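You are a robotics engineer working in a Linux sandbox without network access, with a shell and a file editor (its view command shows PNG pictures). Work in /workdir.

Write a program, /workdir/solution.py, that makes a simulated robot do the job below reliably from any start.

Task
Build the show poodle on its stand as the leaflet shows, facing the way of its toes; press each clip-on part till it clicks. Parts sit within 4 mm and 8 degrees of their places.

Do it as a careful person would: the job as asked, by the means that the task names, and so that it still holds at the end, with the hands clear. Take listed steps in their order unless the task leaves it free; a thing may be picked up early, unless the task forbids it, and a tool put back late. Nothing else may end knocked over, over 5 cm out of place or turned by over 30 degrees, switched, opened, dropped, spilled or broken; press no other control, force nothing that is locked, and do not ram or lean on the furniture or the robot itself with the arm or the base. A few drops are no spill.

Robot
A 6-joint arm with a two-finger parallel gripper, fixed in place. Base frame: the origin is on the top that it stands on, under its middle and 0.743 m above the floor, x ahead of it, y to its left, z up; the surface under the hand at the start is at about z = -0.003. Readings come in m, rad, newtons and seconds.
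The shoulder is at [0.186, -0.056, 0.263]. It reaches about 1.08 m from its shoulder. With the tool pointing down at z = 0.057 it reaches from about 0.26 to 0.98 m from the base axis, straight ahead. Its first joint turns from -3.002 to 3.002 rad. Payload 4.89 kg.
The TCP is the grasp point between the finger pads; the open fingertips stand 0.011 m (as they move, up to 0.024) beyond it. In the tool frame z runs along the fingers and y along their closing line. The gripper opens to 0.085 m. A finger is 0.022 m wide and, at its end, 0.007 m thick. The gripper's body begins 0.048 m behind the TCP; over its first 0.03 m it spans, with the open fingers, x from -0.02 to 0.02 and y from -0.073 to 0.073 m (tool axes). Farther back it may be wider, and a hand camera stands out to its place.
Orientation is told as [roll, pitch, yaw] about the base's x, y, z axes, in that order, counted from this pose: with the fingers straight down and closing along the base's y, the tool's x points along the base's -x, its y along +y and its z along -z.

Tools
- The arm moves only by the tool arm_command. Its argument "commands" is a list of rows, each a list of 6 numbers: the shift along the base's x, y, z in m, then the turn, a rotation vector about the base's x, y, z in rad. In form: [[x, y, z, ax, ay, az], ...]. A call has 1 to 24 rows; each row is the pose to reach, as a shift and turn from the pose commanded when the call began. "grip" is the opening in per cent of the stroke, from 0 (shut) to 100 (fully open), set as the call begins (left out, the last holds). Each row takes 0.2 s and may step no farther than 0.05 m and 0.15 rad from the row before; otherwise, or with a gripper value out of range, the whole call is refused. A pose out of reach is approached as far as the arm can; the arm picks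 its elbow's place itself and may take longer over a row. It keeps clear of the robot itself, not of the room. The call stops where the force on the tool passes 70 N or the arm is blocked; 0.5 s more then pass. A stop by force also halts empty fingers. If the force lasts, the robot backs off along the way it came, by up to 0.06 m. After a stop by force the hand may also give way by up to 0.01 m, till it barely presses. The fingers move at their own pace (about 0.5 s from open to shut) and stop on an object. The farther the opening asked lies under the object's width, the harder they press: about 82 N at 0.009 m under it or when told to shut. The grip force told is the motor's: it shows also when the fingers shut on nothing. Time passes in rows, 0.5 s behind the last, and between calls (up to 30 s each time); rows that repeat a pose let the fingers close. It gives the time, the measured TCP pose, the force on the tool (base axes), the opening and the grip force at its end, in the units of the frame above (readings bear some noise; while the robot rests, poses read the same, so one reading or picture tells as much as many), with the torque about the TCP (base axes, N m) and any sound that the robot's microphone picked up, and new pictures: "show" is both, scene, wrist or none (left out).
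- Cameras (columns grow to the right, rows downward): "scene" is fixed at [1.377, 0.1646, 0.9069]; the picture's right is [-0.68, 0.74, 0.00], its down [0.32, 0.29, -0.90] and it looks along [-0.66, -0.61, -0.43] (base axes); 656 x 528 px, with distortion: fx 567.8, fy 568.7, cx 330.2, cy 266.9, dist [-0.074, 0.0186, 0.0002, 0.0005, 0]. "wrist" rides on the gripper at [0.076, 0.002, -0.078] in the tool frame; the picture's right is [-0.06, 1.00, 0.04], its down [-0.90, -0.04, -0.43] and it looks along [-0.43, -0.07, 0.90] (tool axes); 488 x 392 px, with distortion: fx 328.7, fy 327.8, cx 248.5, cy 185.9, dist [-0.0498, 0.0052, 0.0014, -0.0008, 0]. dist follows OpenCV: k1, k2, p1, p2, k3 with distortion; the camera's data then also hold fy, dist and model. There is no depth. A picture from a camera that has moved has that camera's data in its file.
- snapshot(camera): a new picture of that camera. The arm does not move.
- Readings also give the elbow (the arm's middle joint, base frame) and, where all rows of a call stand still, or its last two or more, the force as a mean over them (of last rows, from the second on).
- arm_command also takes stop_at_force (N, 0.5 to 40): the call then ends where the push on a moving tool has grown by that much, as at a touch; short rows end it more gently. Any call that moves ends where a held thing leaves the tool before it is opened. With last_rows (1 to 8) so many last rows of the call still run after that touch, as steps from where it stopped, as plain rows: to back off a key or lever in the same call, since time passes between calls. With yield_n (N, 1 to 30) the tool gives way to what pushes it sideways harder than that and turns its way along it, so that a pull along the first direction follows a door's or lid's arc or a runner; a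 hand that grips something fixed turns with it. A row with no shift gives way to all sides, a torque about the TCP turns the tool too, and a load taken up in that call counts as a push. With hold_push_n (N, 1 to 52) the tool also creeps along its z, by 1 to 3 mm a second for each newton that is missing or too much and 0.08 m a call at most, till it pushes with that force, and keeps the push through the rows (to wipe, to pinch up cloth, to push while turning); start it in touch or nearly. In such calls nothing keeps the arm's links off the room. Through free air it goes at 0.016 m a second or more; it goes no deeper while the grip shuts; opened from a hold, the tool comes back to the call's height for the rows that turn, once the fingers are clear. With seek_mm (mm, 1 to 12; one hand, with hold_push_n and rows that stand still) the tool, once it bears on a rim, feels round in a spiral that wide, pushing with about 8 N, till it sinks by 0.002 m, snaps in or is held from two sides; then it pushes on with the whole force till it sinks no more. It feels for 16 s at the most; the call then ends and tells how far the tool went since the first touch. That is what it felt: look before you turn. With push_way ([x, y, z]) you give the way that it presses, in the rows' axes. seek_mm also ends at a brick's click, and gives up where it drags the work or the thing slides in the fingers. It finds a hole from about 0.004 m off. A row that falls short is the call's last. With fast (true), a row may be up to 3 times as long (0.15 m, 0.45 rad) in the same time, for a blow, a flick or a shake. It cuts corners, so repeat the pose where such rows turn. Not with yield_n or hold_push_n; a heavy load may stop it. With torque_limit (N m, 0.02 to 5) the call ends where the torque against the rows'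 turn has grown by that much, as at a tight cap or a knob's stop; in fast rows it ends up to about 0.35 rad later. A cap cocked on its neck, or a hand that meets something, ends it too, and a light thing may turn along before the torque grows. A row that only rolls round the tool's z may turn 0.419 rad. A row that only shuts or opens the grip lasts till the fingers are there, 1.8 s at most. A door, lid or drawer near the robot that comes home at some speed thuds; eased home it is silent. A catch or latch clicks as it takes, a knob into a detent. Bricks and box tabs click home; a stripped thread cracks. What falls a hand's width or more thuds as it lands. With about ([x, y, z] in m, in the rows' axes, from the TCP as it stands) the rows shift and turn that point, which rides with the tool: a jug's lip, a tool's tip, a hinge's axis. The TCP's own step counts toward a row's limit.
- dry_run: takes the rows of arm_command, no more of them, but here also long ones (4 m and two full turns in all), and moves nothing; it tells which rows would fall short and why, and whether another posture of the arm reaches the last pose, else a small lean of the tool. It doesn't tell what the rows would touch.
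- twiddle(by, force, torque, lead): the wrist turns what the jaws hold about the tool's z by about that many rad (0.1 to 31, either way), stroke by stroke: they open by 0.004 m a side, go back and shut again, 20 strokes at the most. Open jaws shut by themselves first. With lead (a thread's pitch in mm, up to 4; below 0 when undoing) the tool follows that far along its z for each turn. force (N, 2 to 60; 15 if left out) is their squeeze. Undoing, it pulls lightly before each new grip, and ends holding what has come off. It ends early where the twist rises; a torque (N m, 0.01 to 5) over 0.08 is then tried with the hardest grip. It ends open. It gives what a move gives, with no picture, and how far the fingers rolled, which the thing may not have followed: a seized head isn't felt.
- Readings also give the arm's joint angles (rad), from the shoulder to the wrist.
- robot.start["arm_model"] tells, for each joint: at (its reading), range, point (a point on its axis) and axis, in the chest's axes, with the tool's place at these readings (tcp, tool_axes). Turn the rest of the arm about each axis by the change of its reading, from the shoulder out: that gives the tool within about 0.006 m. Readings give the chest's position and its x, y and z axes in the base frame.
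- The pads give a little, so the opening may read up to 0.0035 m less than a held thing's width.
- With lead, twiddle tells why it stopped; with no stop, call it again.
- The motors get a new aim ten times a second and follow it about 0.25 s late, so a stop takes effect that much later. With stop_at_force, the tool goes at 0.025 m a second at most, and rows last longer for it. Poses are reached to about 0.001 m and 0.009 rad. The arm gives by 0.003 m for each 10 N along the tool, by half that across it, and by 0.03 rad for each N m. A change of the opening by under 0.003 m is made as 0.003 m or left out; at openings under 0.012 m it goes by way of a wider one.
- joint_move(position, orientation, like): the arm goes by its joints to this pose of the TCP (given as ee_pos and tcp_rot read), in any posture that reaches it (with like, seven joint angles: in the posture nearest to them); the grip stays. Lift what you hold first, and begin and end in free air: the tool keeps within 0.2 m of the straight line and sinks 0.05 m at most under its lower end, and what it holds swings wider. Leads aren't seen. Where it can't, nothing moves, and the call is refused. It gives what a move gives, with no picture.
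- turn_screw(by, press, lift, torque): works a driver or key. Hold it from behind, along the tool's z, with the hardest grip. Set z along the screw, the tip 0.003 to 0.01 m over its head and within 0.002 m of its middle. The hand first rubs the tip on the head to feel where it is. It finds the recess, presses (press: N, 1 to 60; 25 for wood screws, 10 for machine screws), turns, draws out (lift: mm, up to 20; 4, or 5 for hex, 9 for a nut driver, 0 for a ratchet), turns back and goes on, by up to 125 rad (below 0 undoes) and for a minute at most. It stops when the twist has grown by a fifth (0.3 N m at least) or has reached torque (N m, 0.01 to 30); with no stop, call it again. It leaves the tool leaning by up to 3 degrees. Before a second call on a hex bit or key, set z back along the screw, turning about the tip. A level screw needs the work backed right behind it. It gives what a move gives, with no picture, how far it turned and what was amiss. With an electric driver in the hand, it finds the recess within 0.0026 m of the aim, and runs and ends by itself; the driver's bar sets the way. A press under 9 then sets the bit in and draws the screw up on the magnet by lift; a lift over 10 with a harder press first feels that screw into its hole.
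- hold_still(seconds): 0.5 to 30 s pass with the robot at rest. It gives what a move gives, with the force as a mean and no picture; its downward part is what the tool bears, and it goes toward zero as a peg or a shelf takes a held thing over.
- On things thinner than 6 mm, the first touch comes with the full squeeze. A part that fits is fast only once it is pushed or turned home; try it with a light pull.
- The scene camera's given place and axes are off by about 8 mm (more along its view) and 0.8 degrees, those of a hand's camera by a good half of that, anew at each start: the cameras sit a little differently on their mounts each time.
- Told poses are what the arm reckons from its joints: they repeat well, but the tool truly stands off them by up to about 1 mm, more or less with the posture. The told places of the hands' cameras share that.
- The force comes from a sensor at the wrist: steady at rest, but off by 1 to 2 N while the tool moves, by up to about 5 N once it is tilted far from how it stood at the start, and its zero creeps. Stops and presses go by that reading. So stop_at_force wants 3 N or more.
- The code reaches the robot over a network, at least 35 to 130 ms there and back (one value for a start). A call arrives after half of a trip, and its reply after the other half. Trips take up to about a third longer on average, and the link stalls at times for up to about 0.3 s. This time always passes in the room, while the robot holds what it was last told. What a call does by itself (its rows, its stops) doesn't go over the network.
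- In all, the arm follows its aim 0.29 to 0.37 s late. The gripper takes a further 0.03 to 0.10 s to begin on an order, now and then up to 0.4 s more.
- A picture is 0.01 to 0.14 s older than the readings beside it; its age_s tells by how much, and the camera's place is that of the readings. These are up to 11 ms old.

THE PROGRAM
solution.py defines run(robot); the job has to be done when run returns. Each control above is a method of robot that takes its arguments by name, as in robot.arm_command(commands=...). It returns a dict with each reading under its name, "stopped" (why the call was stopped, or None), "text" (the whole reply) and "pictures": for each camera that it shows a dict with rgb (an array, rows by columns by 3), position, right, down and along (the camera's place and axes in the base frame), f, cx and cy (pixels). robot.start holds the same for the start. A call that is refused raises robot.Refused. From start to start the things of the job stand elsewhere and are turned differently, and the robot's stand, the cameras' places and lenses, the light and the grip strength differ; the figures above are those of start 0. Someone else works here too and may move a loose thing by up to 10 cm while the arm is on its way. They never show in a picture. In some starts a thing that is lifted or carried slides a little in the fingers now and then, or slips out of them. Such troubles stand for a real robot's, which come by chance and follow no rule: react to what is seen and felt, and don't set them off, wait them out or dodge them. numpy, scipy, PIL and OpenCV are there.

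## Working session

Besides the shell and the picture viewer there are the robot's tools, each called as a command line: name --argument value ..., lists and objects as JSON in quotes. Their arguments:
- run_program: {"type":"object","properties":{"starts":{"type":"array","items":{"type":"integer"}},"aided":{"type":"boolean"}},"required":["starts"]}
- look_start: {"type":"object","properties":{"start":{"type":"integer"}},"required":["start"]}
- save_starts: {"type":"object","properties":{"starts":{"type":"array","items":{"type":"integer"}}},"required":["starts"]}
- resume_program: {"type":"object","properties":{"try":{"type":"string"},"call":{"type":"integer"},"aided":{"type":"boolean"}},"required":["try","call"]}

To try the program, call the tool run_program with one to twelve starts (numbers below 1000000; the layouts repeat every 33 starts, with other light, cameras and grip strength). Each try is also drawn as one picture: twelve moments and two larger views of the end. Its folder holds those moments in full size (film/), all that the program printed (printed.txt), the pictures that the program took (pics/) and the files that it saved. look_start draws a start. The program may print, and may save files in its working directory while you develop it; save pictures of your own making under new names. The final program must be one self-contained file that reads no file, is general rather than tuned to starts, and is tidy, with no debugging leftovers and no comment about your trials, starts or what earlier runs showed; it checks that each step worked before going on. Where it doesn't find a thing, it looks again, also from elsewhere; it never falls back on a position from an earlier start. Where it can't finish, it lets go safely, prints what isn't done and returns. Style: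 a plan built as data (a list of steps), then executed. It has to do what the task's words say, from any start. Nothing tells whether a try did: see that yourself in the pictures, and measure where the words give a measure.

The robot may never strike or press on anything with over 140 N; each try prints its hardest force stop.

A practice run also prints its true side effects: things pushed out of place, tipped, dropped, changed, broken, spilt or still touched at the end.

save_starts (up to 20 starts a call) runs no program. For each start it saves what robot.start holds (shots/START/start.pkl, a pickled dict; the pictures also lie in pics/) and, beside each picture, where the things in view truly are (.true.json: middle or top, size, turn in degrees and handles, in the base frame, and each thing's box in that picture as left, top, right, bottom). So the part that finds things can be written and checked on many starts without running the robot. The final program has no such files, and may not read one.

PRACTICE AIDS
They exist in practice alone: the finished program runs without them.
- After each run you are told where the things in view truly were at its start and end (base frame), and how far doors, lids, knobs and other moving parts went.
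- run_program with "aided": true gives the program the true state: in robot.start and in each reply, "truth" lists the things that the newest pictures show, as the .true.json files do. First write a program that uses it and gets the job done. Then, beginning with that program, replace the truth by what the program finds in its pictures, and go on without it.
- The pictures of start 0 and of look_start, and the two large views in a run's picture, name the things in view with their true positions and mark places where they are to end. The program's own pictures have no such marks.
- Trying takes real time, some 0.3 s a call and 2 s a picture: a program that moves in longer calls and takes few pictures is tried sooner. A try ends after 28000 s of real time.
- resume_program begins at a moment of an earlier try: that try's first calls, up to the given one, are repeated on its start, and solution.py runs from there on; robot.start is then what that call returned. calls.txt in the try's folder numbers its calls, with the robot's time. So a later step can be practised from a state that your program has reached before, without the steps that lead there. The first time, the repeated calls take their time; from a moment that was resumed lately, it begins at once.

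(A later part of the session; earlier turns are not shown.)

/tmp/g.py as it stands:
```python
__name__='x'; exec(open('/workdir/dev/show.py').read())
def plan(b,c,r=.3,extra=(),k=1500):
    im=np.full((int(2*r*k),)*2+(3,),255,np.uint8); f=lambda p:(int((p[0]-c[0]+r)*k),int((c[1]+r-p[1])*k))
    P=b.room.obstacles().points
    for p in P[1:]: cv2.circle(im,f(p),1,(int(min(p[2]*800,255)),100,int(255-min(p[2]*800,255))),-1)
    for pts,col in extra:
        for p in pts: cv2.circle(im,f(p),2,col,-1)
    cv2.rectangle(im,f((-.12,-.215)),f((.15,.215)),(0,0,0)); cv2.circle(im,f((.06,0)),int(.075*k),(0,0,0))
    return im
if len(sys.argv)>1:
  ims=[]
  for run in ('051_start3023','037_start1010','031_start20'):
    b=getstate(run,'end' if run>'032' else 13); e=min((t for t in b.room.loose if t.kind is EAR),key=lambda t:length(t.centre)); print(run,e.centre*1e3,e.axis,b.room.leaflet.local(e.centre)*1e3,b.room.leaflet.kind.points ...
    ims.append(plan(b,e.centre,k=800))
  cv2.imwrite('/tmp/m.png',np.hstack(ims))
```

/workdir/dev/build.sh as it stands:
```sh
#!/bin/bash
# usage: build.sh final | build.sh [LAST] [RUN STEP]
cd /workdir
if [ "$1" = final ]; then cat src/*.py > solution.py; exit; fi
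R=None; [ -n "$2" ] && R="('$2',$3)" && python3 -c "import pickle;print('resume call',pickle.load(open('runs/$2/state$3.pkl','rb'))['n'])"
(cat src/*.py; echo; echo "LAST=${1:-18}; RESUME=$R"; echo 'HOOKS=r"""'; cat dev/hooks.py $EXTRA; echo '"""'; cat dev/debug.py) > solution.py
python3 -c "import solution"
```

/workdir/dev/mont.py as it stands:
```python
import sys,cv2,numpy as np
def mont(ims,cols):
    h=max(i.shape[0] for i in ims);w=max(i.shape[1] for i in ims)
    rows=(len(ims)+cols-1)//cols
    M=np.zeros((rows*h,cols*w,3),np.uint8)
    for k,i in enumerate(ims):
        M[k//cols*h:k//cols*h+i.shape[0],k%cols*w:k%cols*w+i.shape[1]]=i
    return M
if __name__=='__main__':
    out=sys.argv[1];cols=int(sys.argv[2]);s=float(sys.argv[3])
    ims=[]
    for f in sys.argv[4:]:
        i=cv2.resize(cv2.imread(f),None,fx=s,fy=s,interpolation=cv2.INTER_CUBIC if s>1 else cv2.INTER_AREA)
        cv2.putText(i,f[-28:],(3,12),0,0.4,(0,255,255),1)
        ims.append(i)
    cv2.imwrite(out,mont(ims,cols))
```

```bash
cd /workdir; dev/build.sh final; python3 /tmp/unused.py; python3 -c "import solution"; awk 'length>135' solution.py | wc -l; grep -n "#" solution.py | grep -v '^[0-9]*:# ---' | cut -c1-200; grep -n "open(\|pickle\|truth\|print(" solution.py; cp -r src /tmp/src_066; cp solution.py /tmp/solution_066.py; df -h /workdir | tail -1
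```

```text
unused def run 2314
131
0
161:        self.bead = self.soft and not reversible  # its outline hardly tells where its bore is
162:        self.rights_itself = bool(tumbles) or 180 in leans  # when it is let go leaning
648:        # Parts may cut the felt into patches; the stand's plate is of a less cold colour.
675:        points[:, 2] = np.where(slant > 0, self.RIM, self.FELT)  # from outside, the rim hides the felt's end
846:    remote = np.clip(3 * room.outside(ground) - 0.1, 0, 0.25) if room.mats else 0  # the bench may have ended there
912:    GIRTH = 0.153  # the wrist stays this far from the shoulder and its column
1185:    GIVE = np.array([0.15, 0.15, 0.38]) * MM  # for each newton
1186:    BERTH = 0.02  # kept from everything on the way
1284:            limit = min(force, 69 - 1.6 * above / MM)  # a part that gives way high up strikes its seat
1311:        round_links = obstacles.to_links(links)  # a lack of it counts double, as the links feel nothing
1354:        up = self.ascent(start, heights, free, (self.BERTH, 0.01, 0.003, 0.001, -0.002))  # there has to be a way out
1427:    HEIGHT = 0.36  # the TCP stays above this till the things on the bench are known
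1642:        # One picture hardly tells the range, so a change of it counts only along with a shift that shows.
1701:# A step puts a part on `seat` (mm, in the frame of the part `carrier`). It meets its pin `entry` mm
1702:# above the seat, and is clear of everything `clear` mm above it.
1721:# stages: how often the part must be put down before it can be fitted; swivel: how the shutting fingers move it;
1722:# ready: the tool's pose before it closes in.
1724:FIT_SLANT, STAND_SLANT = np.radians([33, 78])  # at most, between the fingers and a part's axis, to fit it or stand it up
1726:MAX_SLIP = 4.5 * MM  # a part that has slid farther in the fingers is put down and taken anew
2033:            if len(self.failed_grasps) % 2 == 0:  # such tries may push things against the leaflet
2057:        if grasp.width < 0.0155 and abs(thing.axis[2]) < 0.3:  # so thin a part wants the tips right down on the ground
2293:            if step.kind in (NECK, COLLAR):  # these lie hidden under the head
777:def footprint(thing, chart):
852:        scores = np.array([cv2.filter2D(solid, -1, footprint(thing, chart), borderType=cv2.BORDER_CONSTANT)
2326:    print("Not done: " + "; ".join(amiss) if amiss else "The poodle is built, and every clip-on part has clicked.")
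/dev/vda        252G  5.7G   76G   8% /
```

run_program --starts '[3063,3064,3065,3066,3067,3068,3069,3070,3071,3072,3073,3074]'

```text
start 3063: the program ran to its end; ended at 1902 s after 1086 calls; force stops 0; side effects: none; picture: runs/066_start3063/film.png
truly, at the start (base frame, m): poodle stand middle [0.637, 0.013, 0.033], turned -63.0 degrees; ankle cuff middle [0.917, -0.065, 0.014], turned 57.0 degrees; ankle cuff middle [0.745, -0.131, 0.014], turned 178.0 degrees; ankle cuff middle [0.84, -0.27, 0.014], turned -85.0 degrees; ankle cuff middle [0.887, -0.021, 0.014], turned -145.0 degrees; poodle body middle [1.004, -0.199, 0.055], turned -2.0 degrees; poodle neck middle [0.41, 0.171, 0.021], turned 42.0 degrees; mane ring middle [0.406, 0.285, 0.011], turned -134.0 degrees; model collar middle [0.556, 0.287, 0.005], turned 176.0 degrees; foreleg middle [0.77, -0.249, 0.009], turned -7.0 degrees; foreleg middle [0.783, -0.201, 0.009], turned -135.0 degrees; hind leg middle [0.795, -0.325, 0.014], turned 94.0 degrees; poodle head middle [0.503, 0.228, 0.026], turned 122.0 degrees; poodle ear middle [0.336, 0.141, 0.003], turned -50.0 degrees; poodle ear middle [0.448, 0.123, 0.019], turned -155.0 degrees; topknot middle [0.622, 0.298, 0.014], turned -13.0 degrees
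truly, at the end (base frame, m): poodle stand middle [0.636, 0.013, 0.033], turned -63.0 degrees; ankle cuff middle [0.646, -0.047, 0.039], turned 51.0 degrees; ankle cuff middle [0.628, 0.073, 0.039], turned -168.0 degrees; ankle cuff middle [0.593, 0.055, 0.039], turned -76.0 degrees; ankle cuff middle [0.679, -0.031, 0.039], turned 168.0 degrees; poodle body middle [0.637, 0.011, 0.178], turned -63.0 degrees; poodle neck middle [0.663, -0.041, 0.2], turned -36.0 degrees; mane ring middle [0.662, -0.041, 0.189], turned 174.0 degrees; model collar middle [0.663, -0.041, 0.207], turned 157.0 degrees; foreleg middle [0.645, -0.047, 0.092], turned 70.0 degrees; foreleg middle [0.679, -0.03, 0.092], turned 79.0 degrees; hind leg middle [0.594, 0.056, 0.092], turned 30.0 degrees; hind leg middle [0.628, 0.072, 0.092], turned 12.0 degrees; poodle head middle [0.671, -0.057, 0.248], turned -62.0 degrees; poodle ear middle [0.63, -0.059, 0.245], turned 20.0 degrees; poodle ear middle [0.697, -0.025, 0.245], turned -9.0 degrees
The poodle is built, and every clip-on part has clicked.

start 3064: the program ran to its end; ended at 1789 s after 1101 calls; force stops 0; side effects: none; picture: runs/066_start3064/film.png
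truly, at the start (base frame, m): poodle stand middle [0.474, -0.352, 0.04], turned 105.0 degrees; ankle cuff middle [0.695, -0.656, 0.021], turned -30.0 degrees; ankle cuff middle [0.565, -0.605, 0.021], turned -41.0 degrees; ankle cuff middle [0.518, -0.593, 0.021], turned -140.0 degrees; ankle cuff middle [0.49, -0.513, 0.021], turned 91.0 degrees; poodle body middle [0.657, -0.511, 0.062], turned 25.0 degrees; poodle neck middle [0.627, -0.166, 0.029], turned 174.0 degrees; mane ring middle [0.569, 0.028, 0.018], turned 142.0 degrees; model collar middle [0.492, 0.019, 0.013], turned 66.0 degrees; foreleg middle [0.485, -0.642, 0.017], turned -86.0 degrees; foreleg middle [0.522, -0.72, 0.018], turned -41.0 degrees; hind leg middle [0.363, -0.805, 0.013], turned 97.0 degrees; hind leg middle [0.467, -0.575, 0.021], turned 149.0 degrees; poodle head middle [0.466, -0.132, 0.033], turned 74.0 degrees; poodle ear middle [0.241, -0.057, 0.011], turned 42.0 degrees; poodle ear middle [0.446, -0.031, 0.019], turned -110.0 degrees
truly, at the end (base frame, m): poodle stand middle [0.473, -0.349, 0.04], turned 105.0 degrees; ankle cuff middle [0.476, -0.29, 0.046], turned 6.0 degrees; ankle cuff middle [0.441, -0.3, 0.046], turned 19.0 degrees; ankle cuff middle [0.505, -0.398, 0.046], turned -91.0 degrees; ankle cuff middle [0.47, -0.408, 0.046], turned 148.0 degrees; poodle body middle [0.472, -0.347, 0.183], turned 105.0 degrees; poodle neck middle [0.457, -0.291, 0.204], turned 138.0 degrees; mane ring middle [0.457, -0.291, 0.193], turned 153.0 degrees; model collar middle [0.458, -0.29, 0.21], turned 38.0 degrees; foreleg middle [0.44, -0.3, 0.098], turned -64.0 degrees; foreleg middle [0.476, -0.29, 0.098], turned -80.0 degrees; hind leg middle [0.505, -0.398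, 0.098], turned 139.0 degrees; hind leg middle [0.47, -0.408, 0.098], turned 178.0 degrees; poodle head middle [0.453, -0.275, 0.251], turned 105.0 degrees; poodle ear middle [0.493, -0.282, 0.248], turned 155.0 degrees; poodle ear middle [0.422, -0.301, 0.248], turned 36.0 degrees
The poodle is built, and every clip-on part has clicked.

start 3065: the program ran to its end; ended at 2034 s after 1237 calls; force stops 0; side effects: none; picture: runs/066_start3065/film.png
truly, at the start (base frame, m): poodle stand middle [0.414, 0.52, 0.033], turned 109.0 degrees; ankle cuff middle [0.796, 0.685, 0.006], turned -99.0 degrees; ankle cuff middle [0.707, 0.617, 0.014], turned -74.0 degrees; ankle cuff middle [0.709, 0.704, 0.014], turned -18.0 degrees; ankle cuff middle [0.076, 0.408, 0.014], turned 98.0 degrees; poodle body middle [0.571, 0.714, 0.054], turned 82.0 degrees; poodle neck middle [0.009, 0.461, 0.021], turned 1.0 degrees; mane ring middle [0.026, 0.53, 0.011], turned -33.0 degrees; model collar middle [0.117, 0.604, 0.006], turned 92.0 degrees; foreleg middle [0.636, 0.484, 0.012], turned 110.0 degrees; foreleg middle [0.767, 0.424, 0.002], turned -106.0 degrees; hind leg middle [0.557, 0.468, 0.014], turned 87.0 degrees; hind leg middle [0.729, 0.388, 0.006], turned -22.0 degrees; poodle head middle [0.119, 0.478, 0.026], turned -58.0 degrees; poodle ear middle [0.216, 0.446, 0.012], turned -111.0 degrees; poodle ear middle [0.118, 0.401, 0.019], turned -2.0 degrees
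truly, at the end (base frame, m): poodle stand middle [0.411, 0.517, 0.033], turned 107.0 degrees; ankle cuff middle [0.412, 0.575, 0.038], turned 96.0 degrees; ankle cuff middle [0.445, 0.469, 0.038], turned -88.0 degrees; ankle cuff middle [0.378, 0.564, 0.038], turned -60.0 degrees; ankle cuff middle [0.411, 0.459, 0.038], turned 94.0 degrees; poodle body middle [0.411, 0.518, 0.173], turned 107.0 degrees; poodle neck middle [0.394, 0.573, 0.193], turned -10.0 degrees; mane ring middle [0.394, 0.573, 0.183], turned -81.0 degrees; model collar middle [0.395, 0.572, 0.2], turned 40.0 degrees; foreleg middle [0.378, 0.564, 0.09], turned 20.0 degrees; foreleg middle [0.412, 0.575, 0.09], turned -50.0 degrees; hind leg middle [0.411, 0.459, 0.09], turned 128.0 degrees; hind leg middle [0.445, 0.47, 0.09], turned 142.0 degrees; poodle head middle [0.39, 0.588, 0.241], turned 109.0 degrees; poodle ear middle [0.429, 0.584, 0.238], turned -113.0 degrees; poodle ear middle [0.361, 0.561, 0.238], turned 171.0 degrees
The poodle is built, and every clip-on part has clicked.

start 3066: the program ran to its end; ended at 581 s after 359 calls; force stops 0; side effects: none; picture: runs/066_start3066/film.png
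truly, at the start (base frame, m): poodle stand middle [0.633, -0.057, 0.032], turned -123.0 degrees; ankle cuff middle [0.959, -0.393, 0.008], turned 130.0 degrees; ankle cuff middle [0.895, -0.368, 0.015], turned -113.0 degrees; ankle cuff middle [0.869, -0.467, 0.008], turned 77.0 degrees; ankle cuff middle [0.738, -0.304, 0.015], turned -43.0 degrees; poodle body middle [0.879, -0.253, 0.056], turned -52.0 degrees; poodle neck middle [0.434, 0.169, 0.022], turned 66.0 degrees; mane ring middle [0.501, 0.206, 0.012], turned -134.0 degrees; model collar middle [0.6, 0.187, 0.0], turned 21.0 degrees; foreleg middle [0.771, -0.373, 0.012], turned -34.0 degrees; foreleg middle [0.641, -0.432, 0.004], turned 19.0 degrees; hind leg middle [0.823, -0.44, 0.037], turned 56.0 degrees; hind leg middle [0.68, -0.446, 0.008], turned 64.0 degrees; poodle head middle [0.479, 0.052, 0.026], turned 18.0 degrees; poodle ear middle [0.336, -0.023, 0.006], turned 158.0 degrees; poodle ear middle [0.408, 0.112, 0.013], turned -3.0 degrees
truly, at the end (base frame, m): poodle stand middle [0.633, -0.057, 0.032], turned -123.0 degrees; ankle cuff middle [0.959, -0.393, 0.008], turned 130.0 degrees; ankle cuff middle [0.647, -0.004, 0.038], turned -20.0 degrees; ankle cuff middle [0.869, -0.467, 0.008], turned 77.0 degrees; ankle cuff middle [0.675, -0.022, 0.038], turned -59.0 degrees; poodle body middle [0.879, -0.253, 0.056], turned -52.0 degrees; poodle neck middle [0.434, 0.169, 0.022], turned 66.0 degrees; mane ring middle [0.501, 0.206, 0.012], turned -134.0 degrees; model collar middle [0.6, 0.187, 0.0], turned 21.0 degrees; foreleg middle [0.773, -0.37, 0.011], turned 47.0 degrees; foreleg middle [0.641, -0.432, 0.004], turned 19.0 degrees; hind leg middle [0.823, -0.44, 0.037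], turned 56.0 degrees; hind leg middle [0.68, -0.446, 0.008], turned 64.0 degrees; poodle head middle [0.479, 0.052, 0.026], turned 18.0 degrees; poodle ear middle [0.336, -0.023, 0.006], turned 158.0 degrees; poodle ear middle [0.408, 0.112, 0.013], turned -3.0 degrees
Not done: ankle cuff: it has moved; still to be fitted: ankle cuff, ankle cuff, hind leg, hind leg, foreleg, foreleg, body, neck, mane ring, collar, head, ear, ear, topknot, tail, pompom

start 3067: the program ran to its end; ended at 2034 s after 1115 calls; force stops 0; side effects: none; picture: runs/066_start3067/film.png
truly, at the start (base frame, m): poodle stand middle [0.535, -0.272, 0.032], turned -99.0 degrees; ankle cuff middle [0.718, -0.667, 0.008], turned 120.0 degrees; ankle cuff middle [0.64, -0.684, 0.008], turned 148.0 degrees; ankle cuff middle [0.642, -0.578, 0.015], turned 64.0 degrees; ankle cuff middle [0.649, -0.46, 0.015], turned -64.0 degrees; poodle body middle [0.74, -0.466, 0.053], turned -140.0 degrees; poodle neck middle [0.381, -0.056, 0.022], turned 179.0 degrees; mane ring middle [0.586, 0.063, 0.012], turned 179.0 degrees; model collar middle [0.514, 0.01, 0.007], turned 19.0 degrees; foreleg middle [0.528, -0.679, 0.004], turned 6.0 degrees; foreleg middle [0.568, -0.579, 0.011], turned -11.0 degrees; hind leg middle [0.509, -0.549, 0.012], turned -144.0 degrees; hind leg middle [0.462, -0.639, 0.007], turned -99.0 degrees; poodle head middle [0.55, -0.069, 0.026], turned -155.0 degrees; poodle ear middle [0.339, -0.002, 0.006], turned 9.0 degrees; poodle ear middle [0.448, 0.027, 0.02], turned -35.0 degrees
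truly, at the end (base frame, m): poodle stand middle [0.535, -0.272, 0.032], turned -99.0 degrees; ankle cuff middle [0.544, -0.326, 0.038], turned -83.0 degrees; ankle cuff middle [0.51, -0.321, 0.038], turned -180.0 degrees; ankle cuff middle [0.527, -0.219, 0.038], turned 55.0 degrees; ankle cuff middle [0.56, -0.224, 0.038], turned -152.0 degrees; poodle body middle [0.535, -0.273, 0.163], turned -99.0 degrees; mane ring middle [0.526, -0.327, 0.173], turned 164.0 degrees; model collar middle [0.526, -0.327, 0.189], turned 10.0 degrees; foreleg middle [0.544, -0.326, 0.086], turned 32.0 degrees; foreleg middle [0.511, -0.321, 0.086], turned 38.0 degrees; hind leg middle [0.526, -0.219, 0.086], turned 73.0 degrees; hind leg middle [0.56, -0.224, 0.086], turned 105.0 degrees; poodle head middle [0.524, -0.341, 0.227], turned -99.0 degrees; poodle ear middle [0.493, -0.321, 0.223], turned 59.0 degrees; poodle ear middle [0.56, -0.331, 0.225], turned -12.0 degrees; topknot middle [0.526, -0.326, 0.254], turned 123.0 degrees
The poodle is built, and every clip-on part has clicked.

start 3068: the program ran to its end; ended at 2046 s after 1173 calls; force stops 0; side effects: none; picture: runs/066_start3068/film.png
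truly, at the start (base frame, m): poodle stand middle [0.44, -0.539, 0.041], turned 93.0 degrees; ankle cuff middle [0.356, -0.191, 0.022], turned -174.0 degrees; ankle cuff middle [0.525, -0.748, 0.022], turned 0.0 degrees; ankle cuff middle [0.414, -0.769, 0.022], turned -162.0 degrees; ankle cuff middle [0.397, -0.719, 0.022], turned 86.0 degrees; poodle body middle [0.513, -0.911, 0.064], turned -15.0 degrees; poodle neck middle [0.392, -0.149, 0.029], turned -55.0 degrees; mane ring middle [0.563, -0.177, 0.019], turned -66.0 degrees; model collar middle [0.629, -0.296, 0.004], turned -130.0 degrees; foreleg middle [0.309, -0.817, 0.017], turned -85.0 degrees; foreleg middle [0.148, -0.864, 0.009], turned -156.0 degrees; hind leg middle [0.162, -0.801, 0.013], turned -25.0 degrees; hind leg middle [0.346, -0.756, 0.021], turned -47.0 degrees; poodle head middle [0.444, -0.287, 0.034], turned 118.0 degrees; poodle ear middle [0.373, -0.418, 0.01], turned -89.0 degrees; poodle ear middle [0.504, -0.319, 0.019], turned 105.0 degrees
truly, at the end (base frame, m): poodle stand middle [0.44, -0.539, 0.041], turned 93.0 degrees; ankle cuff middle [0.424, -0.598, 0.047], turned 152.0 degrees; ankle cuff middle [0.455, -0.48, 0.047], turned -39.0 degrees; ankle cuff middle [0.417, -0.482, 0.047], turned -167.0 degrees; ankle cuff middle [0.461, -0.596, 0.047], turned 48.0 degrees; poodle body middle [0.439, -0.537, 0.189], turned 93.0 degrees; poodle neck middle [0.436, -0.478, 0.21], turned -117.0 degrees; mane ring middle [0.436, -0.478, 0.2], turned -101.0 degrees; model collar middle [0.435, -0.478, 0.217], turned -146.0 degrees; foreleg middle [0.455, -0.48, 0.101], turned -156.0 degrees; foreleg middle [0.417, -0.482, 0.101], turned -5.0 degrees; hind leg middle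 [0.424, -0.598, 0.101], turned 33.0 degrees; hind leg middle [0.462, -0.596, 0.101], turned 7.0 degrees; poodle head middle [0.435, -0.46, 0.26], turned 93.0 degrees; poodle ear middle [0.474, -0.475, 0.256], turned 75.0 degrees; poodle ear middle [0.398, -0.479, 0.256], turned 53.0 degrees
The poodle is built, and every clip-on part has clicked.

start 3069: the program ran to its end; ended at 2026 s after 1148 calls; force stops 0; side effects: none; picture: runs/066_start3069/film.png
truly, at the start (base frame, m): poodle stand middle [0.265, -0.501, 0.035], turned -64.0 degrees; ankle cuff middle [0.19, -0.93, 0.01], turned -118.0 degrees; ankle cuff middle [0.286, -0.845, 0.018], turned -71.0 degrees; ankle cuff middle [0.185, -0.82, 0.018], turned -35.0 degrees; ankle cuff middle [0.254, -0.68, 0.018], turned -95.0 degrees; poodle body middle [0.348, -0.786, 0.055], turned 0.0 degrees; poodle neck middle [0.395, -0.321, 0.024], turned -88.0 degrees; mane ring middle [0.439, -0.197, 0.015], turned -165.0 degrees; model collar middle [0.288, -0.176, 0.01], turned -2.0 degrees; foreleg middle [0.192, -0.648, 0.016], turned -112.0 degrees; foreleg middle [0.096, -0.753, 0.007], turned -18.0 degrees; hind leg middle [0.158, -0.793, 0.018], turned -61.0 degrees; hind leg middle [0.05, -0.856, 0.01], turned -47.0 degrees; poodle head middle [0.342, -0.24, 0.029], turned -20.0 degrees; poodle ear middle [0.171, -0.181, 0.008], turned -29.0 degrees; poodle ear middle [0.322, -0.319, 0.015], turned 55.0 degrees
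truly, at the end (base frame, m): poodle stand middle [0.265, -0.5, 0.035], turned -64.0 degrees; ankle cuff middle [0.303, -0.539, 0.04], turned -134.0 degrees; ankle cuff middle [0.227, -0.461, 0.04], turned 39.0 degrees; ankle cuff middle [0.257, -0.446, 0.04], turned -144.0 degrees; poodle body middle [0.265, -0.501, 0.165], turned -64.0 degrees; mane ring middle [0.287, -0.547, 0.175], turned 57.0 degrees; model collar middle [0.288, -0.548, 0.19], turned 18.0 degrees; foreleg middle [0.303, -0.539, 0.088], turned -1.0 degrees; hind leg middle [0.257, -0.447, 0.088], turned -17.0 degrees; hind leg middle [0.227, -0.462, 0.088], turned 10.0 degrees; poodle head middle [0.295, -0.562, 0.228], turned -64.0 degrees; poodle ear middle [0.258, -0.563, 0.224], turned 4.0 degrees; poodle ear middle [0.318, -0.533, 0.225], turned -174.0 degrees; topknot middle [0.288, -0.548, 0.255], turned 114.0 degrees; poodle tail middle [0.236, -0.443, 0.186], turned -180.0 degrees; tail pompon middle [0.236, -0.443, 0.21], turned 177.0 degrees
The poodle is built, and every clip-on part has clicked.

start 3070: the program ran to its end; ended at 2051 s after 1202 calls; force stops 0; side effects: none; picture: runs/066_start3070/film.png
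truly, at the start (base frame, m): poodle stand middle [0.375, -0.518, 0.032], turned -166.0 degrees; ankle cuff middle [0.272, -0.875, 0.015], turned -123.0 degrees; ankle cuff middle [0.28, -0.821, 0.015], turned -141.0 degrees; ankle cuff middle [0.346, -0.794, 0.015], turned 155.0 degrees; ankle cuff middle [0.363, -0.742, 0.015], turned 115.0 degrees; poodle body middle [0.43, -0.82, 0.056], turned -123.0 degrees; poodle neck middle [0.493, -0.201, 0.022], turned -173.0 degrees; mane ring middle [0.546, -0.202, 0.013], turned 128.0 degrees; model collar middle [0.508, -0.306, 0.007], turned -95.0 degrees; foreleg middle [0.234, -0.682, 0.004], turned 151.0 degrees; foreleg middle [0.31, -0.661, 0.008], turned 150.0 degrees; hind leg middle [0.245, -0.756, 0.015], turned -30.0 degrees; hind leg middle [0.18, -0.742, 0.007], turned 65.0 degrees; poodle head middle [0.416, -0.321, 0.026], turned -141.0 degrees; poodle ear middle [0.25, -0.24, 0.005], turned 28.0 degrees; poodle ear middle [0.313, -0.277, 0.02], turned -165.0 degrees
truly, at the end (base frame, m): poodle stand middle [0.375, -0.515, 0.032], turned -165.0 degrees; ankle cuff middle [0.42, -0.485, 0.038], turned -70.0 degrees; ankle cuff middle [0.32, -0.512, 0.038], turned 167.0 degrees; ankle cuff middle [0.429, -0.518, 0.038], turned 118.0 degrees; poodle body middle [0.373, -0.515, 0.164], turned -165.0 degrees; mane ring middle [0.323, -0.528, 0.174], turned 122.0 degrees; model collar middle [0.322, -0.528, 0.19], turned -93.0 degrees; foreleg middle [0.32, -0.512, 0.086], turned -70.0 degrees; hind leg middle [0.429, -0.518, 0.086], turned 4.0 degrees; hind leg middle [0.42, -0.485, 0.086], turned 117.0 degrees; poodle head middle [0.307, -0.533, 0.228], turned -163.0 degrees; poodle ear middle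 [0.312, -0.496, 0.225], turned 76.0 degrees; poodle ear middle [0.332, -0.561, 0.224], turned 148.0 degrees; topknot middle [0.322, -0.529, 0.255], turned 101.0 degrees; poodle tail middle [0.437, -0.497, 0.186], turned -151.0 degrees; tail pompon middle [0.437, -0.497, 0.21], turned 155.0 degrees
The poodle is built, and every clip-on part has clicked.

start 3071: the program ran to its end; ended at 1205 s after 732 calls; force stops 0; side effects: poodle body on the floor; picture: runs/066_start3071/film.png
truly, at the start (base frame, m): poodle stand middle [0.591, -0.36, 0.034], turned -40.0 degrees; ankle cuff middle [0.671, -0.555, 0.015], turned -168.0 degrees; ankle cuff middle [0.691, -0.601, 0.015], turned -48.0 degrees; ankle cuff middle [0.64, -0.598, 0.015], turned 175.0 degrees; ankle cuff middle [0.723, -0.472, 0.015], turned 95.0 degrees; poodle body middle [0.835, -0.65, 0.057], turned -5.0 degrees; poodle neck middle [0.421, -0.149, 0.022], turned 54.0 degrees; mane ring middle [0.515, 0.016, 0.011], turned 0.0 degrees; model collar middle [0.616, -0.026, 0.006], turned -66.0 degrees; foreleg middle [0.561, -0.579, 0.01], turned 82.0 degrees; foreleg middle [0.492, -0.655, 0.002], turned 55.0 degrees; hind leg middle [0.543, -0.731, 0.011], turned -171.0 degrees; hind leg middle [0.559, -0.636, 0.014], turned 28.0 degrees; poodle head middle [0.504, -0.12, 0.027], turned -157.0 degrees; poodle ear middle [0.266, -0.141, 0.004], turned 155.0 degrees; poodle ear middle [0.455, -0.049, 0.02], turned -17.0 degrees
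truly, at the end (base frame, m): poodle stand middle [0.591, -0.361, 0.034], turned -40.0 degrees; ankle cuff middle [0.534, -0.338, 0.04], turned 145.0 degrees; ankle cuff middle [0.559, -0.308, 0.04], turned -157.0 degrees; ankle cuff middle [0.646, -0.384, 0.04], turned 70.0 degrees; poodle body middle [0.756, -0.534, -0.726], turned 18.0 degrees; poodle neck middle [0.421, -0.149, 0.022], turned 54.0 degrees; mane ring middle [0.515, 0.016, 0.011], turned 0.0 degrees; model collar middle [0.616, -0.026, 0.006], turned -66.0 degrees; foreleg middle [0.622, -0.412, 0.094], turned 18.0 degrees; foreleg middle [0.647, -0.384, 0.094], turned 37.0 degrees; hind leg middle [0.534, -0.337, 0.094], turned 97.0 degrees; hind leg middle [0.559, -0.309, 0.094], turned 48.0 degrees; poodle head middle [0.504, -0.12, 0.027], turned -157.0 degrees; poodle ear middle [0.266, -0.141, 0.004], turned 155.0 degrees; poodle ear middle [0.455, -0.049, 0.02], turned -17.0 degrees; topknot middle [0.691, -0.077, 0.008], turned 74.0 degrees
Not done: no body was found; still to be fitted: body, neck, mane ring, collar, head, ear, ear, topknot, tail, pompom

start 3072: the program ran to its end; ended at 2037 s after 1175 calls; force stops 0; side effects: none; picture: runs/066_start3072/film.png
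truly, at the start (base frame, m): poodle stand middle [0.473, -0.457, 0.037], turned 102.0 degrees; ankle cuff middle [0.626, -0.78, 0.018], turned -14.0 degrees; ankle cuff middle [0.62, -0.831, 0.018], turned 124.0 degrees; ankle cuff middle [0.562, -0.813, 0.018], turned -30.0 degrees; ankle cuff middle [0.551, -0.628, 0.018], turned 92.0 degrees; poodle body middle [0.71, -0.622, 0.059], turned 156.0 degrees; poodle neck middle [0.426, -0.187, 0.025], turned -138.0 degrees; mane ring middle [0.381, -0.087, 0.015], turned 7.0 degrees; model collar middle [0.446, -0.268, 0.009], turned 176.0 degrees; foreleg middle [0.457, -0.842, 0.011], turned -99.0 degrees; foreleg middle [0.488, -0.736, 0.014], turned 88.0 degrees; hind leg middle [0.423, -0.787, 0.009], turned -81.0 degrees; hind leg middle [0.411, -0.583, 0.01], turned 91.0 degrees; poodle head middle [0.516, -0.163, 0.03], turned 160.0 degrees; poodle ear middle [0.301, -0.112, 0.007], turned 113.0 degrees; poodle ear middle [0.399, -0.153, 0.016], turned 67.0 degrees
truly, at the end (base frame, m): poodle stand middle [0.47, -0.455, 0.037], turned 103.0 degrees; ankle cuff middle [0.44, -0.405, 0.043], turned -76.0 degrees; ankle cuff middle [0.475, -0.395, 0.043], turned 0.0 degrees; ankle cuff middle [0.501, -0.506, 0.043], turned -171.0 degrees; ankle cuff middle [0.466, -0.515, 0.043], turned 179.0 degrees; poodle body middle [0.47, -0.454, 0.18], turned 103.0 degrees; poodle neck middle [0.456, -0.398, 0.202], turned -133.0 degrees; mane ring middle [0.457, -0.399, 0.191], turned -55.0 degrees; model collar middle [0.456, -0.398, 0.208], turned -178.0 degrees; foreleg middle [0.476, -0.396, 0.096], turned -54.0 degrees; foreleg middle [0.44, -0.404, 0.096], turned 73.0 degrees; hind leg middle [0.501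, -0.506, 0.096], turned 169.0 degrees; hind leg middle [0.465, -0.515, 0.096], turned -24.0 degrees; poodle head middle [0.453, -0.382, 0.249], turned 104.0 degrees; poodle ear middle [0.493, -0.388, 0.246], turned -138.0 degrees; poodle ear middle [0.421, -0.407, 0.246], turned -27.0 degrees
The poodle is built, and every clip-on part has clicked.

start 3073: the program ran to its end; ended at 2182 s after 1270 calls; force stops 0; side effects: none; picture: runs/066_start3073/film.png
truly, at the start (base frame, m): poodle stand middle [0.498, -0.367, 0.036], turned 94.0 degrees; ankle cuff middle [0.706, -0.742, 0.012], turned 117.0 degrees; ankle cuff middle [0.607, -0.548, 0.017], turned 5.0 degrees; ankle cuff middle [0.581, -0.596, 0.017], turned -86.0 degrees; ankle cuff middle [0.473, -0.109, 0.017], turned -63.0 degrees; poodle body middle [0.737, -0.634, 0.058], turned 10.0 degrees; poodle neck middle [0.398, -0.109, 0.024], turned -109.0 degrees; mane ring middle [0.408, -0.027, 0.014], turned 152.0 degrees; model collar middle [0.537, -0.01, 0.009], turned -40.0 degrees; foreleg middle [0.559, -0.667, 0.013], turned 122.0 degrees; foreleg middle [0.373, -0.654, 0.005], turned 39.0 degrees; hind leg middle [0.37, -0.752, 0.009], turned -30.0 degrees; hind leg middle [0.534, -0.73, 0.017], turned 13.0 degrees; poodle head middle [0.561, -0.101, 0.029], turned -31.0 degrees; poodle ear middle [0.339, -0.06, 0.007], turned -98.0 degrees; poodle ear middle [0.471, -0.21, 0.015], turned 17.0 degrees
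truly, at the end (base frame, m): poodle stand middle [0.496, -0.364, 0.036], turned 93.0 degrees; ankle cuff middle [0.511, -0.308, 0.042], turned 20.0 degrees; ankle cuff middle [0.518, -0.418, 0.042], turned 83.0 degrees; ankle cuff middle [0.475, -0.31, 0.042], turned -112.0 degrees; ankle cuff middle [0.481, -0.421, 0.042], turned 167.0 degrees; poodle body middle [0.496, -0.363, 0.177], turned 93.0 degrees; poodle neck middle [0.492, -0.307, 0.197], turned -87.0 degrees; mane ring middle [0.493, -0.307, 0.187], turned 155.0 degrees; model collar middle [0.493, -0.308, 0.204], turned -76.0 degrees; foreleg middle [0.511, -0.308, 0.093], turned 67.0 degrees; foreleg middle [0.475, -0.31, 0.093], turned 56.0 degrees; hind leg middle [0.482, -0.421, 0.093], turned -50.0 degrees; hind leg middle [0.518, -0.419, 0.093], turned -10.0 degrees; poodle head middle [0.491, -0.291, 0.244], turned 93.0 degrees; poodle ear middle [0.529, -0.305, 0.241], turned -18.0 degrees; poodle ear middle [0.456, -0.309, 0.241], turned 172.0 degrees
The poodle is built, and every clip-on part has clicked.

start 3074: the program ran to its end; ended at 1790 s after 1104 calls; force stops 0; side effects: none; picture: runs/066_start3074/film.png
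truly, at the start (base frame, m): poodle stand middle [0.413, -0.343, 0.034], turned 8.0 degrees; ankle cuff middle [0.49, -0.756, 0.015], turned -112.0 degrees; ankle cuff middle [0.648, -0.746, 0.015], turned 122.0 degrees; ankle cuff middle [0.503, -0.617, 0.015], turned -162.0 degrees; ankle cuff middle [0.466, -0.586, 0.015], turned 78.0 degrees; poodle body middle [0.637, -0.621, 0.057], turned -148.0 degrees; poodle neck middle [0.426, -0.017, 0.022], turned -47.0 degrees; mane ring middle [0.569, -0.13, 0.004], turned 15.0 degrees; model collar middle [0.545, -0.011, -0.002], turned 27.0 degrees; foreleg middle [0.426, -0.483, 0.003], turned -103.0 degrees; foreleg middle [0.356, -0.746, 0.003], turned -32.0 degrees; hind leg middle [0.355, -0.676, 0.012], turned 180.0 degrees; hind leg middle [0.361, -0.85, 0.007], turned 116.0 degrees; poodle head middle [0.381, -0.164, 0.027], turned -130.0 degrees; poodle ear middle [0.288, -0.235, 0.02], turned 124.0 degrees; poodle ear middle [0.314, -0.153, 0.02], turned -115.0 degrees
truly, at the end (base frame, m): poodle stand middle [0.412, -0.342, 0.034], turned 8.0 degrees; ankle cuff middle [0.465, -0.316, 0.04], turned -117.0 degrees; ankle cuff middle [0.47, -0.352, 0.04], turned -110.0 degrees; ankle cuff middle [0.358, -0.368, 0.04], turned 153.0 degrees; ankle cuff middle [0.353, -0.332, 0.04], turned 39.0 degrees; poodle body middle [0.413, -0.342, 0.178], turned 8.0 degrees; poodle neck middle [0.471, -0.333, 0.199], turned -55.0 degrees; mane ring middle [0.471, -0.333, 0.189], turned 26.0 degrees; model collar middle [0.471, -0.333, 0.206], turned 22.0 degrees; foreleg middle [0.466, -0.316, 0.093], turned -77.0 degrees; foreleg middle [0.471, -0.353, 0.093], turned 147.0 degrees; hind leg middle [0.358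, -0.368, 0.093], turned -178.0 degrees; hind leg middle [0.353, -0.332, 0.093], turned 158.0 degrees; poodle head middle [0.487, -0.332, 0.248], turned 7.0 degrees; poodle ear middle [0.475, -0.371, 0.244], turned 13.0 degrees; poodle ear middle [0.466, -0.297, 0.244], turned -3.0 degrees
The poodle is built, and every clip-on part has clicked.
```

View /workdir/runs/066_start3071/film.png

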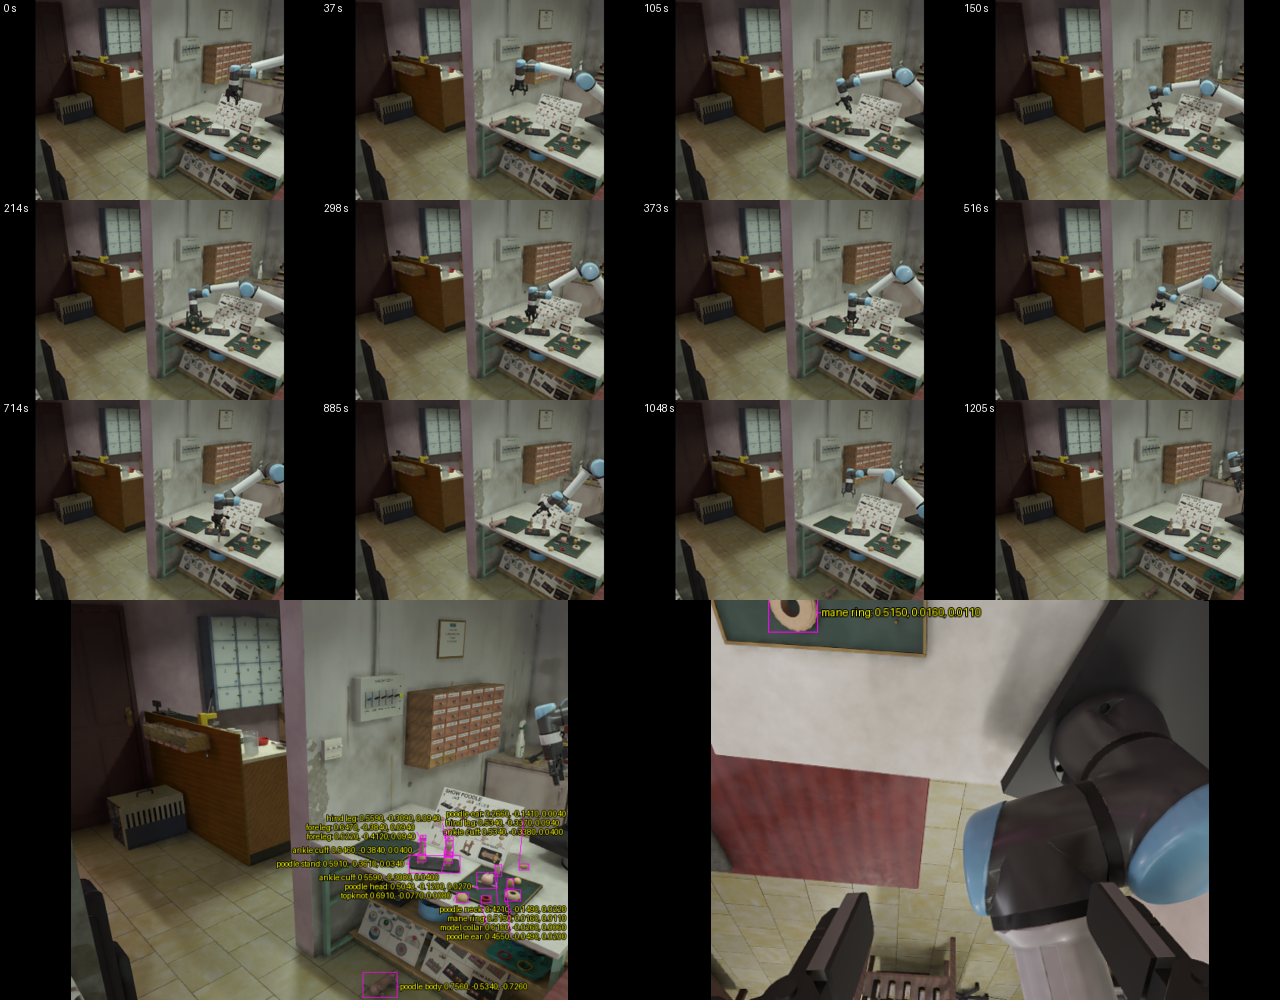

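```bash
cd /workdir; ls runs/066_start3071 runs/066_start3066; ls runs/066_start3071/pics | grep png | tr '\n' ' ' | tail -c 1500; echo; head -c 600 runs/066_start3071/calls.txt; echo; cat dev/sheet.py; cat dev/rawpics.py; cat /tmp/h.py
```

```text
runs/066_start3066:
calls.txt
film
film.png
pics
printed.txt
solution.py

runs/066_start3071:
calls.txt
film
film.png
pics
printed.txt
solution.py
g 251_wrist.png 254_wrist.png 258_wrist.png 272_wrist.png 276_wrist.png 279_wrist.png 283_wrist.png 288_wrist.png 297_wrist.png 301_wrist.png 311_wrist.png 314_wrist.png 319_wrist.png 325_wrist.png 328_wrist.png 332_wrist.png 353_wrist.png 357_wrist.png 361_wrist.png 365_wrist.png 369_wrist.png 376_wrist.png 380_wrist.png 388_wrist.png 393_wrist.png 397_wrist.png 405_wrist.png 408_wrist.png 412_wrist.png 437_wrist.png 442_wrist.png 445_wrist.png 449_wrist.png 453_wrist.png 462_wrist.png 467_wrist.png 476_wrist.png 480_wrist.png 484_wrist.png 490_wrist.png 493_wrist.png 497_wrist.png 515_wrist.png 518_wrist.png 521_wrist.png 524_wrist.png 528_wrist.png 537_wrist.png 541_wrist.png 549_wrist.png 553_wrist.png 558_wrist.png 563_wrist.png 566_wrist.png 570_wrist.png 587_wrist.png 592_wrist.png 595_wrist.png 598_wrist.png 602_wrist.png 609_wrist.png 617_wrist.png 620_wrist.png 623_wrist.png 627_wrist.png 630_wrist.png 633_wrist.png 636_wrist.png 639_wrist.png 642_wrist.png 645_wrist.png 648_wrist.png 652_wrist.png 655_wrist.png 659_wrist.png 662_wrist.png 665_wrist.png 668_wrist.png 671_wrist.png 674_wrist.png 677_wrist.png 681_wrist.png 684_wrist.png 687_wrist.png 691_wrist.png 694_wrist.png 697_wrist.png 700_wrist.png 703_wrist.png 707_wrist.png 710_wrist.png 713_wrist.png 716_wrist.png 721_wrist.png 724_wrist.png 727_wrist.png 731_wrist.png 734_wrist.png 737_wrist.png 741_wrist.png 744_wrist.png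 747_wrist.png 752_wrist.png 756_wrist.png 759_wrist.png 766_wrist.png 786_wrist.png 
1 0.1 s snapshot
2 1.6 s arm_command
3 1.8 s dry_run
4 6.3 s arm_command
5 6.4 s snapshot
6 6.5 s dry_run
7 9.4 s arm_command
8 9.4 s snapshot
9 9.6 s dry_run
10 14.5 s arm_command
11 16.2 s arm_command
12 16.2 s snapshot
13 16.4 s dry_run
14 20.4 s arm_command
15 20.5 s snapshot
16 20.6 s dry_run
17 25.6 s arm_command
18 29.4 s arm_command
19 29.5 s snapshot
20 29.6 s dry_run
21 32.1 s arm_command
22 32.2 s snapshot
23 32.3 s dry_run
24 34.2 s arm_command
25 34.2 s snapshot
26 34.3 s dry_run
27 37.5 s arm_command
28 37.5 s snapshot
29 37.6 s dry_run
30 40.9 s arm_command
31 41.0 s snapshot
32
import sys,glob,os,cv2; sys.path.insert(0,'/workdir/dev')
from mont import mont
run,a,b,step=sys.argv[1],*map(int,sys.argv[2:5])
fs=sorted(glob.glob(f'/workdir/runs/{run}/pics/*_wrist.png'),key=lambda f:int(os.path.basename(f).split('_')[0]))
fs=[f for f in fs if a<=int(os.path.basename(f).split('_')[0])<=b][::step]
ims=[]
for f in fs[:36]:
    i=cv2.resize(cv2.imread(f),None,fx=.5,fy=.5,interpolation=cv2.INTER_AREA); cv2.putText(i,os.path.basename(f).split('_')[0],(3,14),0,.5,(0,255,255)); ims.append(i)
print(len(fs)); cv2.imwrite('/tmp/m.png',mont(ims,6))
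# views from a run's pics folder
def rawviews(run,cam=None):
    cam=cam or Camera(); V={}
    for f in sorted(glob.glob(f'/workdir/runs/{run}/pics/*_wrist.json'),key=lambda f:int(os.path.basename(f).split('_')[0])):
        n=int(os.path.basename(f).split('_')[0]); V[n]=f
    def get(n):
        p=json.load(open(V[n])); p['rgb']=cv2.imread(V[n][:-4]+'png')[...,::-1]; v=View(p,cam); v.n=n; return v
    return V,get
def seeing(run,point,maxd=0.5):
    V,get=rawviews(run); out=[]
    for n,f in V.items():
        p=json.load(open(f)); d=np.array(point)-p['position']; l=np.array([d@p['right'],d@p['down'],d@p['along']])
        if l[2]>0 and length(d)<maxd and abs(l[0]/l[2])<.6 and abs(l[1]/l[2])<.5: out.append((n,round(length(d),2),round(float(np.hypot(*l[:2])/l[2]),2)))
    return out
def cropat(v,point,r=40,k=4):
    c=v.project(np.array(point)[None])[0]; M=np.array([[k,0,k*(r-c[0])],[0,k,k*(r-c[1])]])
    im=cv2.warpAffine((255*(v.rgb.clip(0,255)/255)**.8)[...,::-1].astype(np.uint8),M,(2*r*k,2*r*k),flags=cv2.INTER_CUBIC); cv2.putText(im,str(v.n),(3,14),0,.5,(0,255,255)); return im
def replay(run):
    "builder after a survey replayed from the run's pictures"
    st=startof(run); b=Builder(Fake(st)); V,get0=rawviews(run,b.arm.camera); it=iter([n for n in V if n>1])
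    def get(n,gap=STROKE):
        v=get0(n); v.tool=v.told@b.arm.mount.inverse(); v.add_screen(fingers(v.tool,gap))
        if b.room.leaflet: v.add_screen(b.room.leaflet)
        return v
    b.lookout.from_above=lambda *a: [get(next(it))]
    b.arm.look=lambda t,d,c,*a,**k: [get(next(it)) for _ in range(c)]
    b.arm.rise=lambda *a: None
    b.lookout.survey([s.kind for s in PLAN])
    return b,V,get

def startof(run):
    f=f'/workdir/runs/{run}/state0.pkl'
    return pickle.load(open(f,'rb'))['start'] if os.path.exists(f) else pickle.load(open(f'/workdir/shots/{run.split("start")[1]}/start.pkl','rb'))
def allruns():
    R={}
    for d in sorted(glob.glob('/workdir/runs/0*')):
        n=os.path.basename(d); k=int(n.split('start')[1])
        if n>'019' and len(glob.glob(d+'/pics/*.png'))>16 and (os.path.exists(d+'/state0.pkl') or not os.path.exists(d+'/log.pkl')) and os.path.exists(d+'/pics/001_wrist.png'): R[k]=n
    return [R[k] for k in sorted(R)]
def replayed(run):
    b=getstate(run,'replay'); V,get0=rawviews(run,b.arm.camera)
    def get(n,gap=STROKE):
        v=get0(n); v.tool=v.told@b.arm.mount.inverse(); v.add_screen(fingers(v.tool,gap)); v.add_screen(b.room.leaflet); return v
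    return b,V,get
__name__='x'; exec(open('/workdir/dev/show.py').read()); sys.argv=sys.argv[:1]; exec(open('/tmp/g.py').read())
def show(b,t):
    t0=time.time(); gs=list(itertools.islice(b.best_grasps(t),60)); ok=[g for g in gs[:5] if next(b.arm.routes(g.ready,g.opening),None)]
    print('  ',len(gs),len(ok),[(round(g.merit,1),g.stages,g.tool.R[:,2].round(2).tolist()) for g in gs[:2]],'%.0fs'%(time.time()-t0))
```

```bash
cd /workdir; python3 - <<'E'
import cv2,sys,json
sys.path.insert(0,'dev')
from mont import mont
ims=[]
for n in (595,598,602,609,617,620):
    i=cv2.imread(f'runs/066_start3071/pics/{n}_wrist.png'); cv2.putText(i,str(n),(3,14),0,.5,(0,255,255)); ims.append(i)
    p=json.load(open(f'runs/066_start3071/pics/{n}_wrist.json')); print(n,p['position'],p['along'], {k:v for k,v in p.items() if k in('t','age_s')})
cv2.imwrite('/tmp/m.png',mont(ims,3))
E
grep -n "" runs/066_start3071/calls.txt | sed -n 540,585p | cut -d: -f2 | tr '\n' ';'
```

```text
595 [0.7139, -0.5267, 0.2083] [0.5292, -0.5351, -0.6585] {'age_s': 0.028}
598 [0.6636, -0.6505, 0.2098] [0.7491, 0.0054, -0.6624] {'age_s': 0.042}
602 [0.7037, -0.6187, 0.1428] [0.6624, -0.2479, -0.7068] {'age_s': 0.034}
609 [0.7231, -0.6329, 0.1276] [0.6621, -0.2479, -0.7072] {'age_s': 0.054}
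617 [0.7497, -0.4435, 0.2433] [0.2456, -0.5973, -0.7635] {'age_s': 0.046}
620 [0.6186, -0.6402, 0.2438] [0.6452, 0.0003, -0.764] {'age_s': 0.025}
540 884.8 s arm_command;541 885.9 s arm_command;542 886.0 s snapshot;543 886.5 s dry_run;544 891.5 s arm_command;545 891.5 s snapshot;546 891.7 s dry_run;547 894.2 s arm_command;548 894.2 s snapshot;549 896.8 s dry_run;550 898.3 s arm_command;551 900.4 s arm_command;552 900.5 s snapshot;553 904.5 s arm_command;554 905.5 s arm_command;555 906.6 s arm_command;556 908.4 s arm_command;557 909.8 s arm_command;558 911.1 s arm_command;559 911.2 s snapshot;560 913.2 s dry_run;561 915.1 s arm_command;562 916.5 s arm_command;563 918.6 s arm_command;564 918.9 s dry_run;565 922.0 s arm_command;566 923.4 s arm_command;567 923.5 s snapshot;568 923.7 s dry_run;569 927.0 s arm_command;570 927.0 s snapshot;571 927.2 s dry_run;572 929.7 s arm_command;573 929.8 s snapshot;574 942.5 s dry_run;575 944.2 s arm_command;576 944.3 s snapshot;577 944.5 s dry_run;578 948.4 s arm_command;579 948.4 s snapshot;580 948.6 s dry_run;581 952.9 s arm_command;582 952.9 s snapshot;583 958.9 s dry_run;584 962.4 s arm_command;585 962.4 s snapshot;
```

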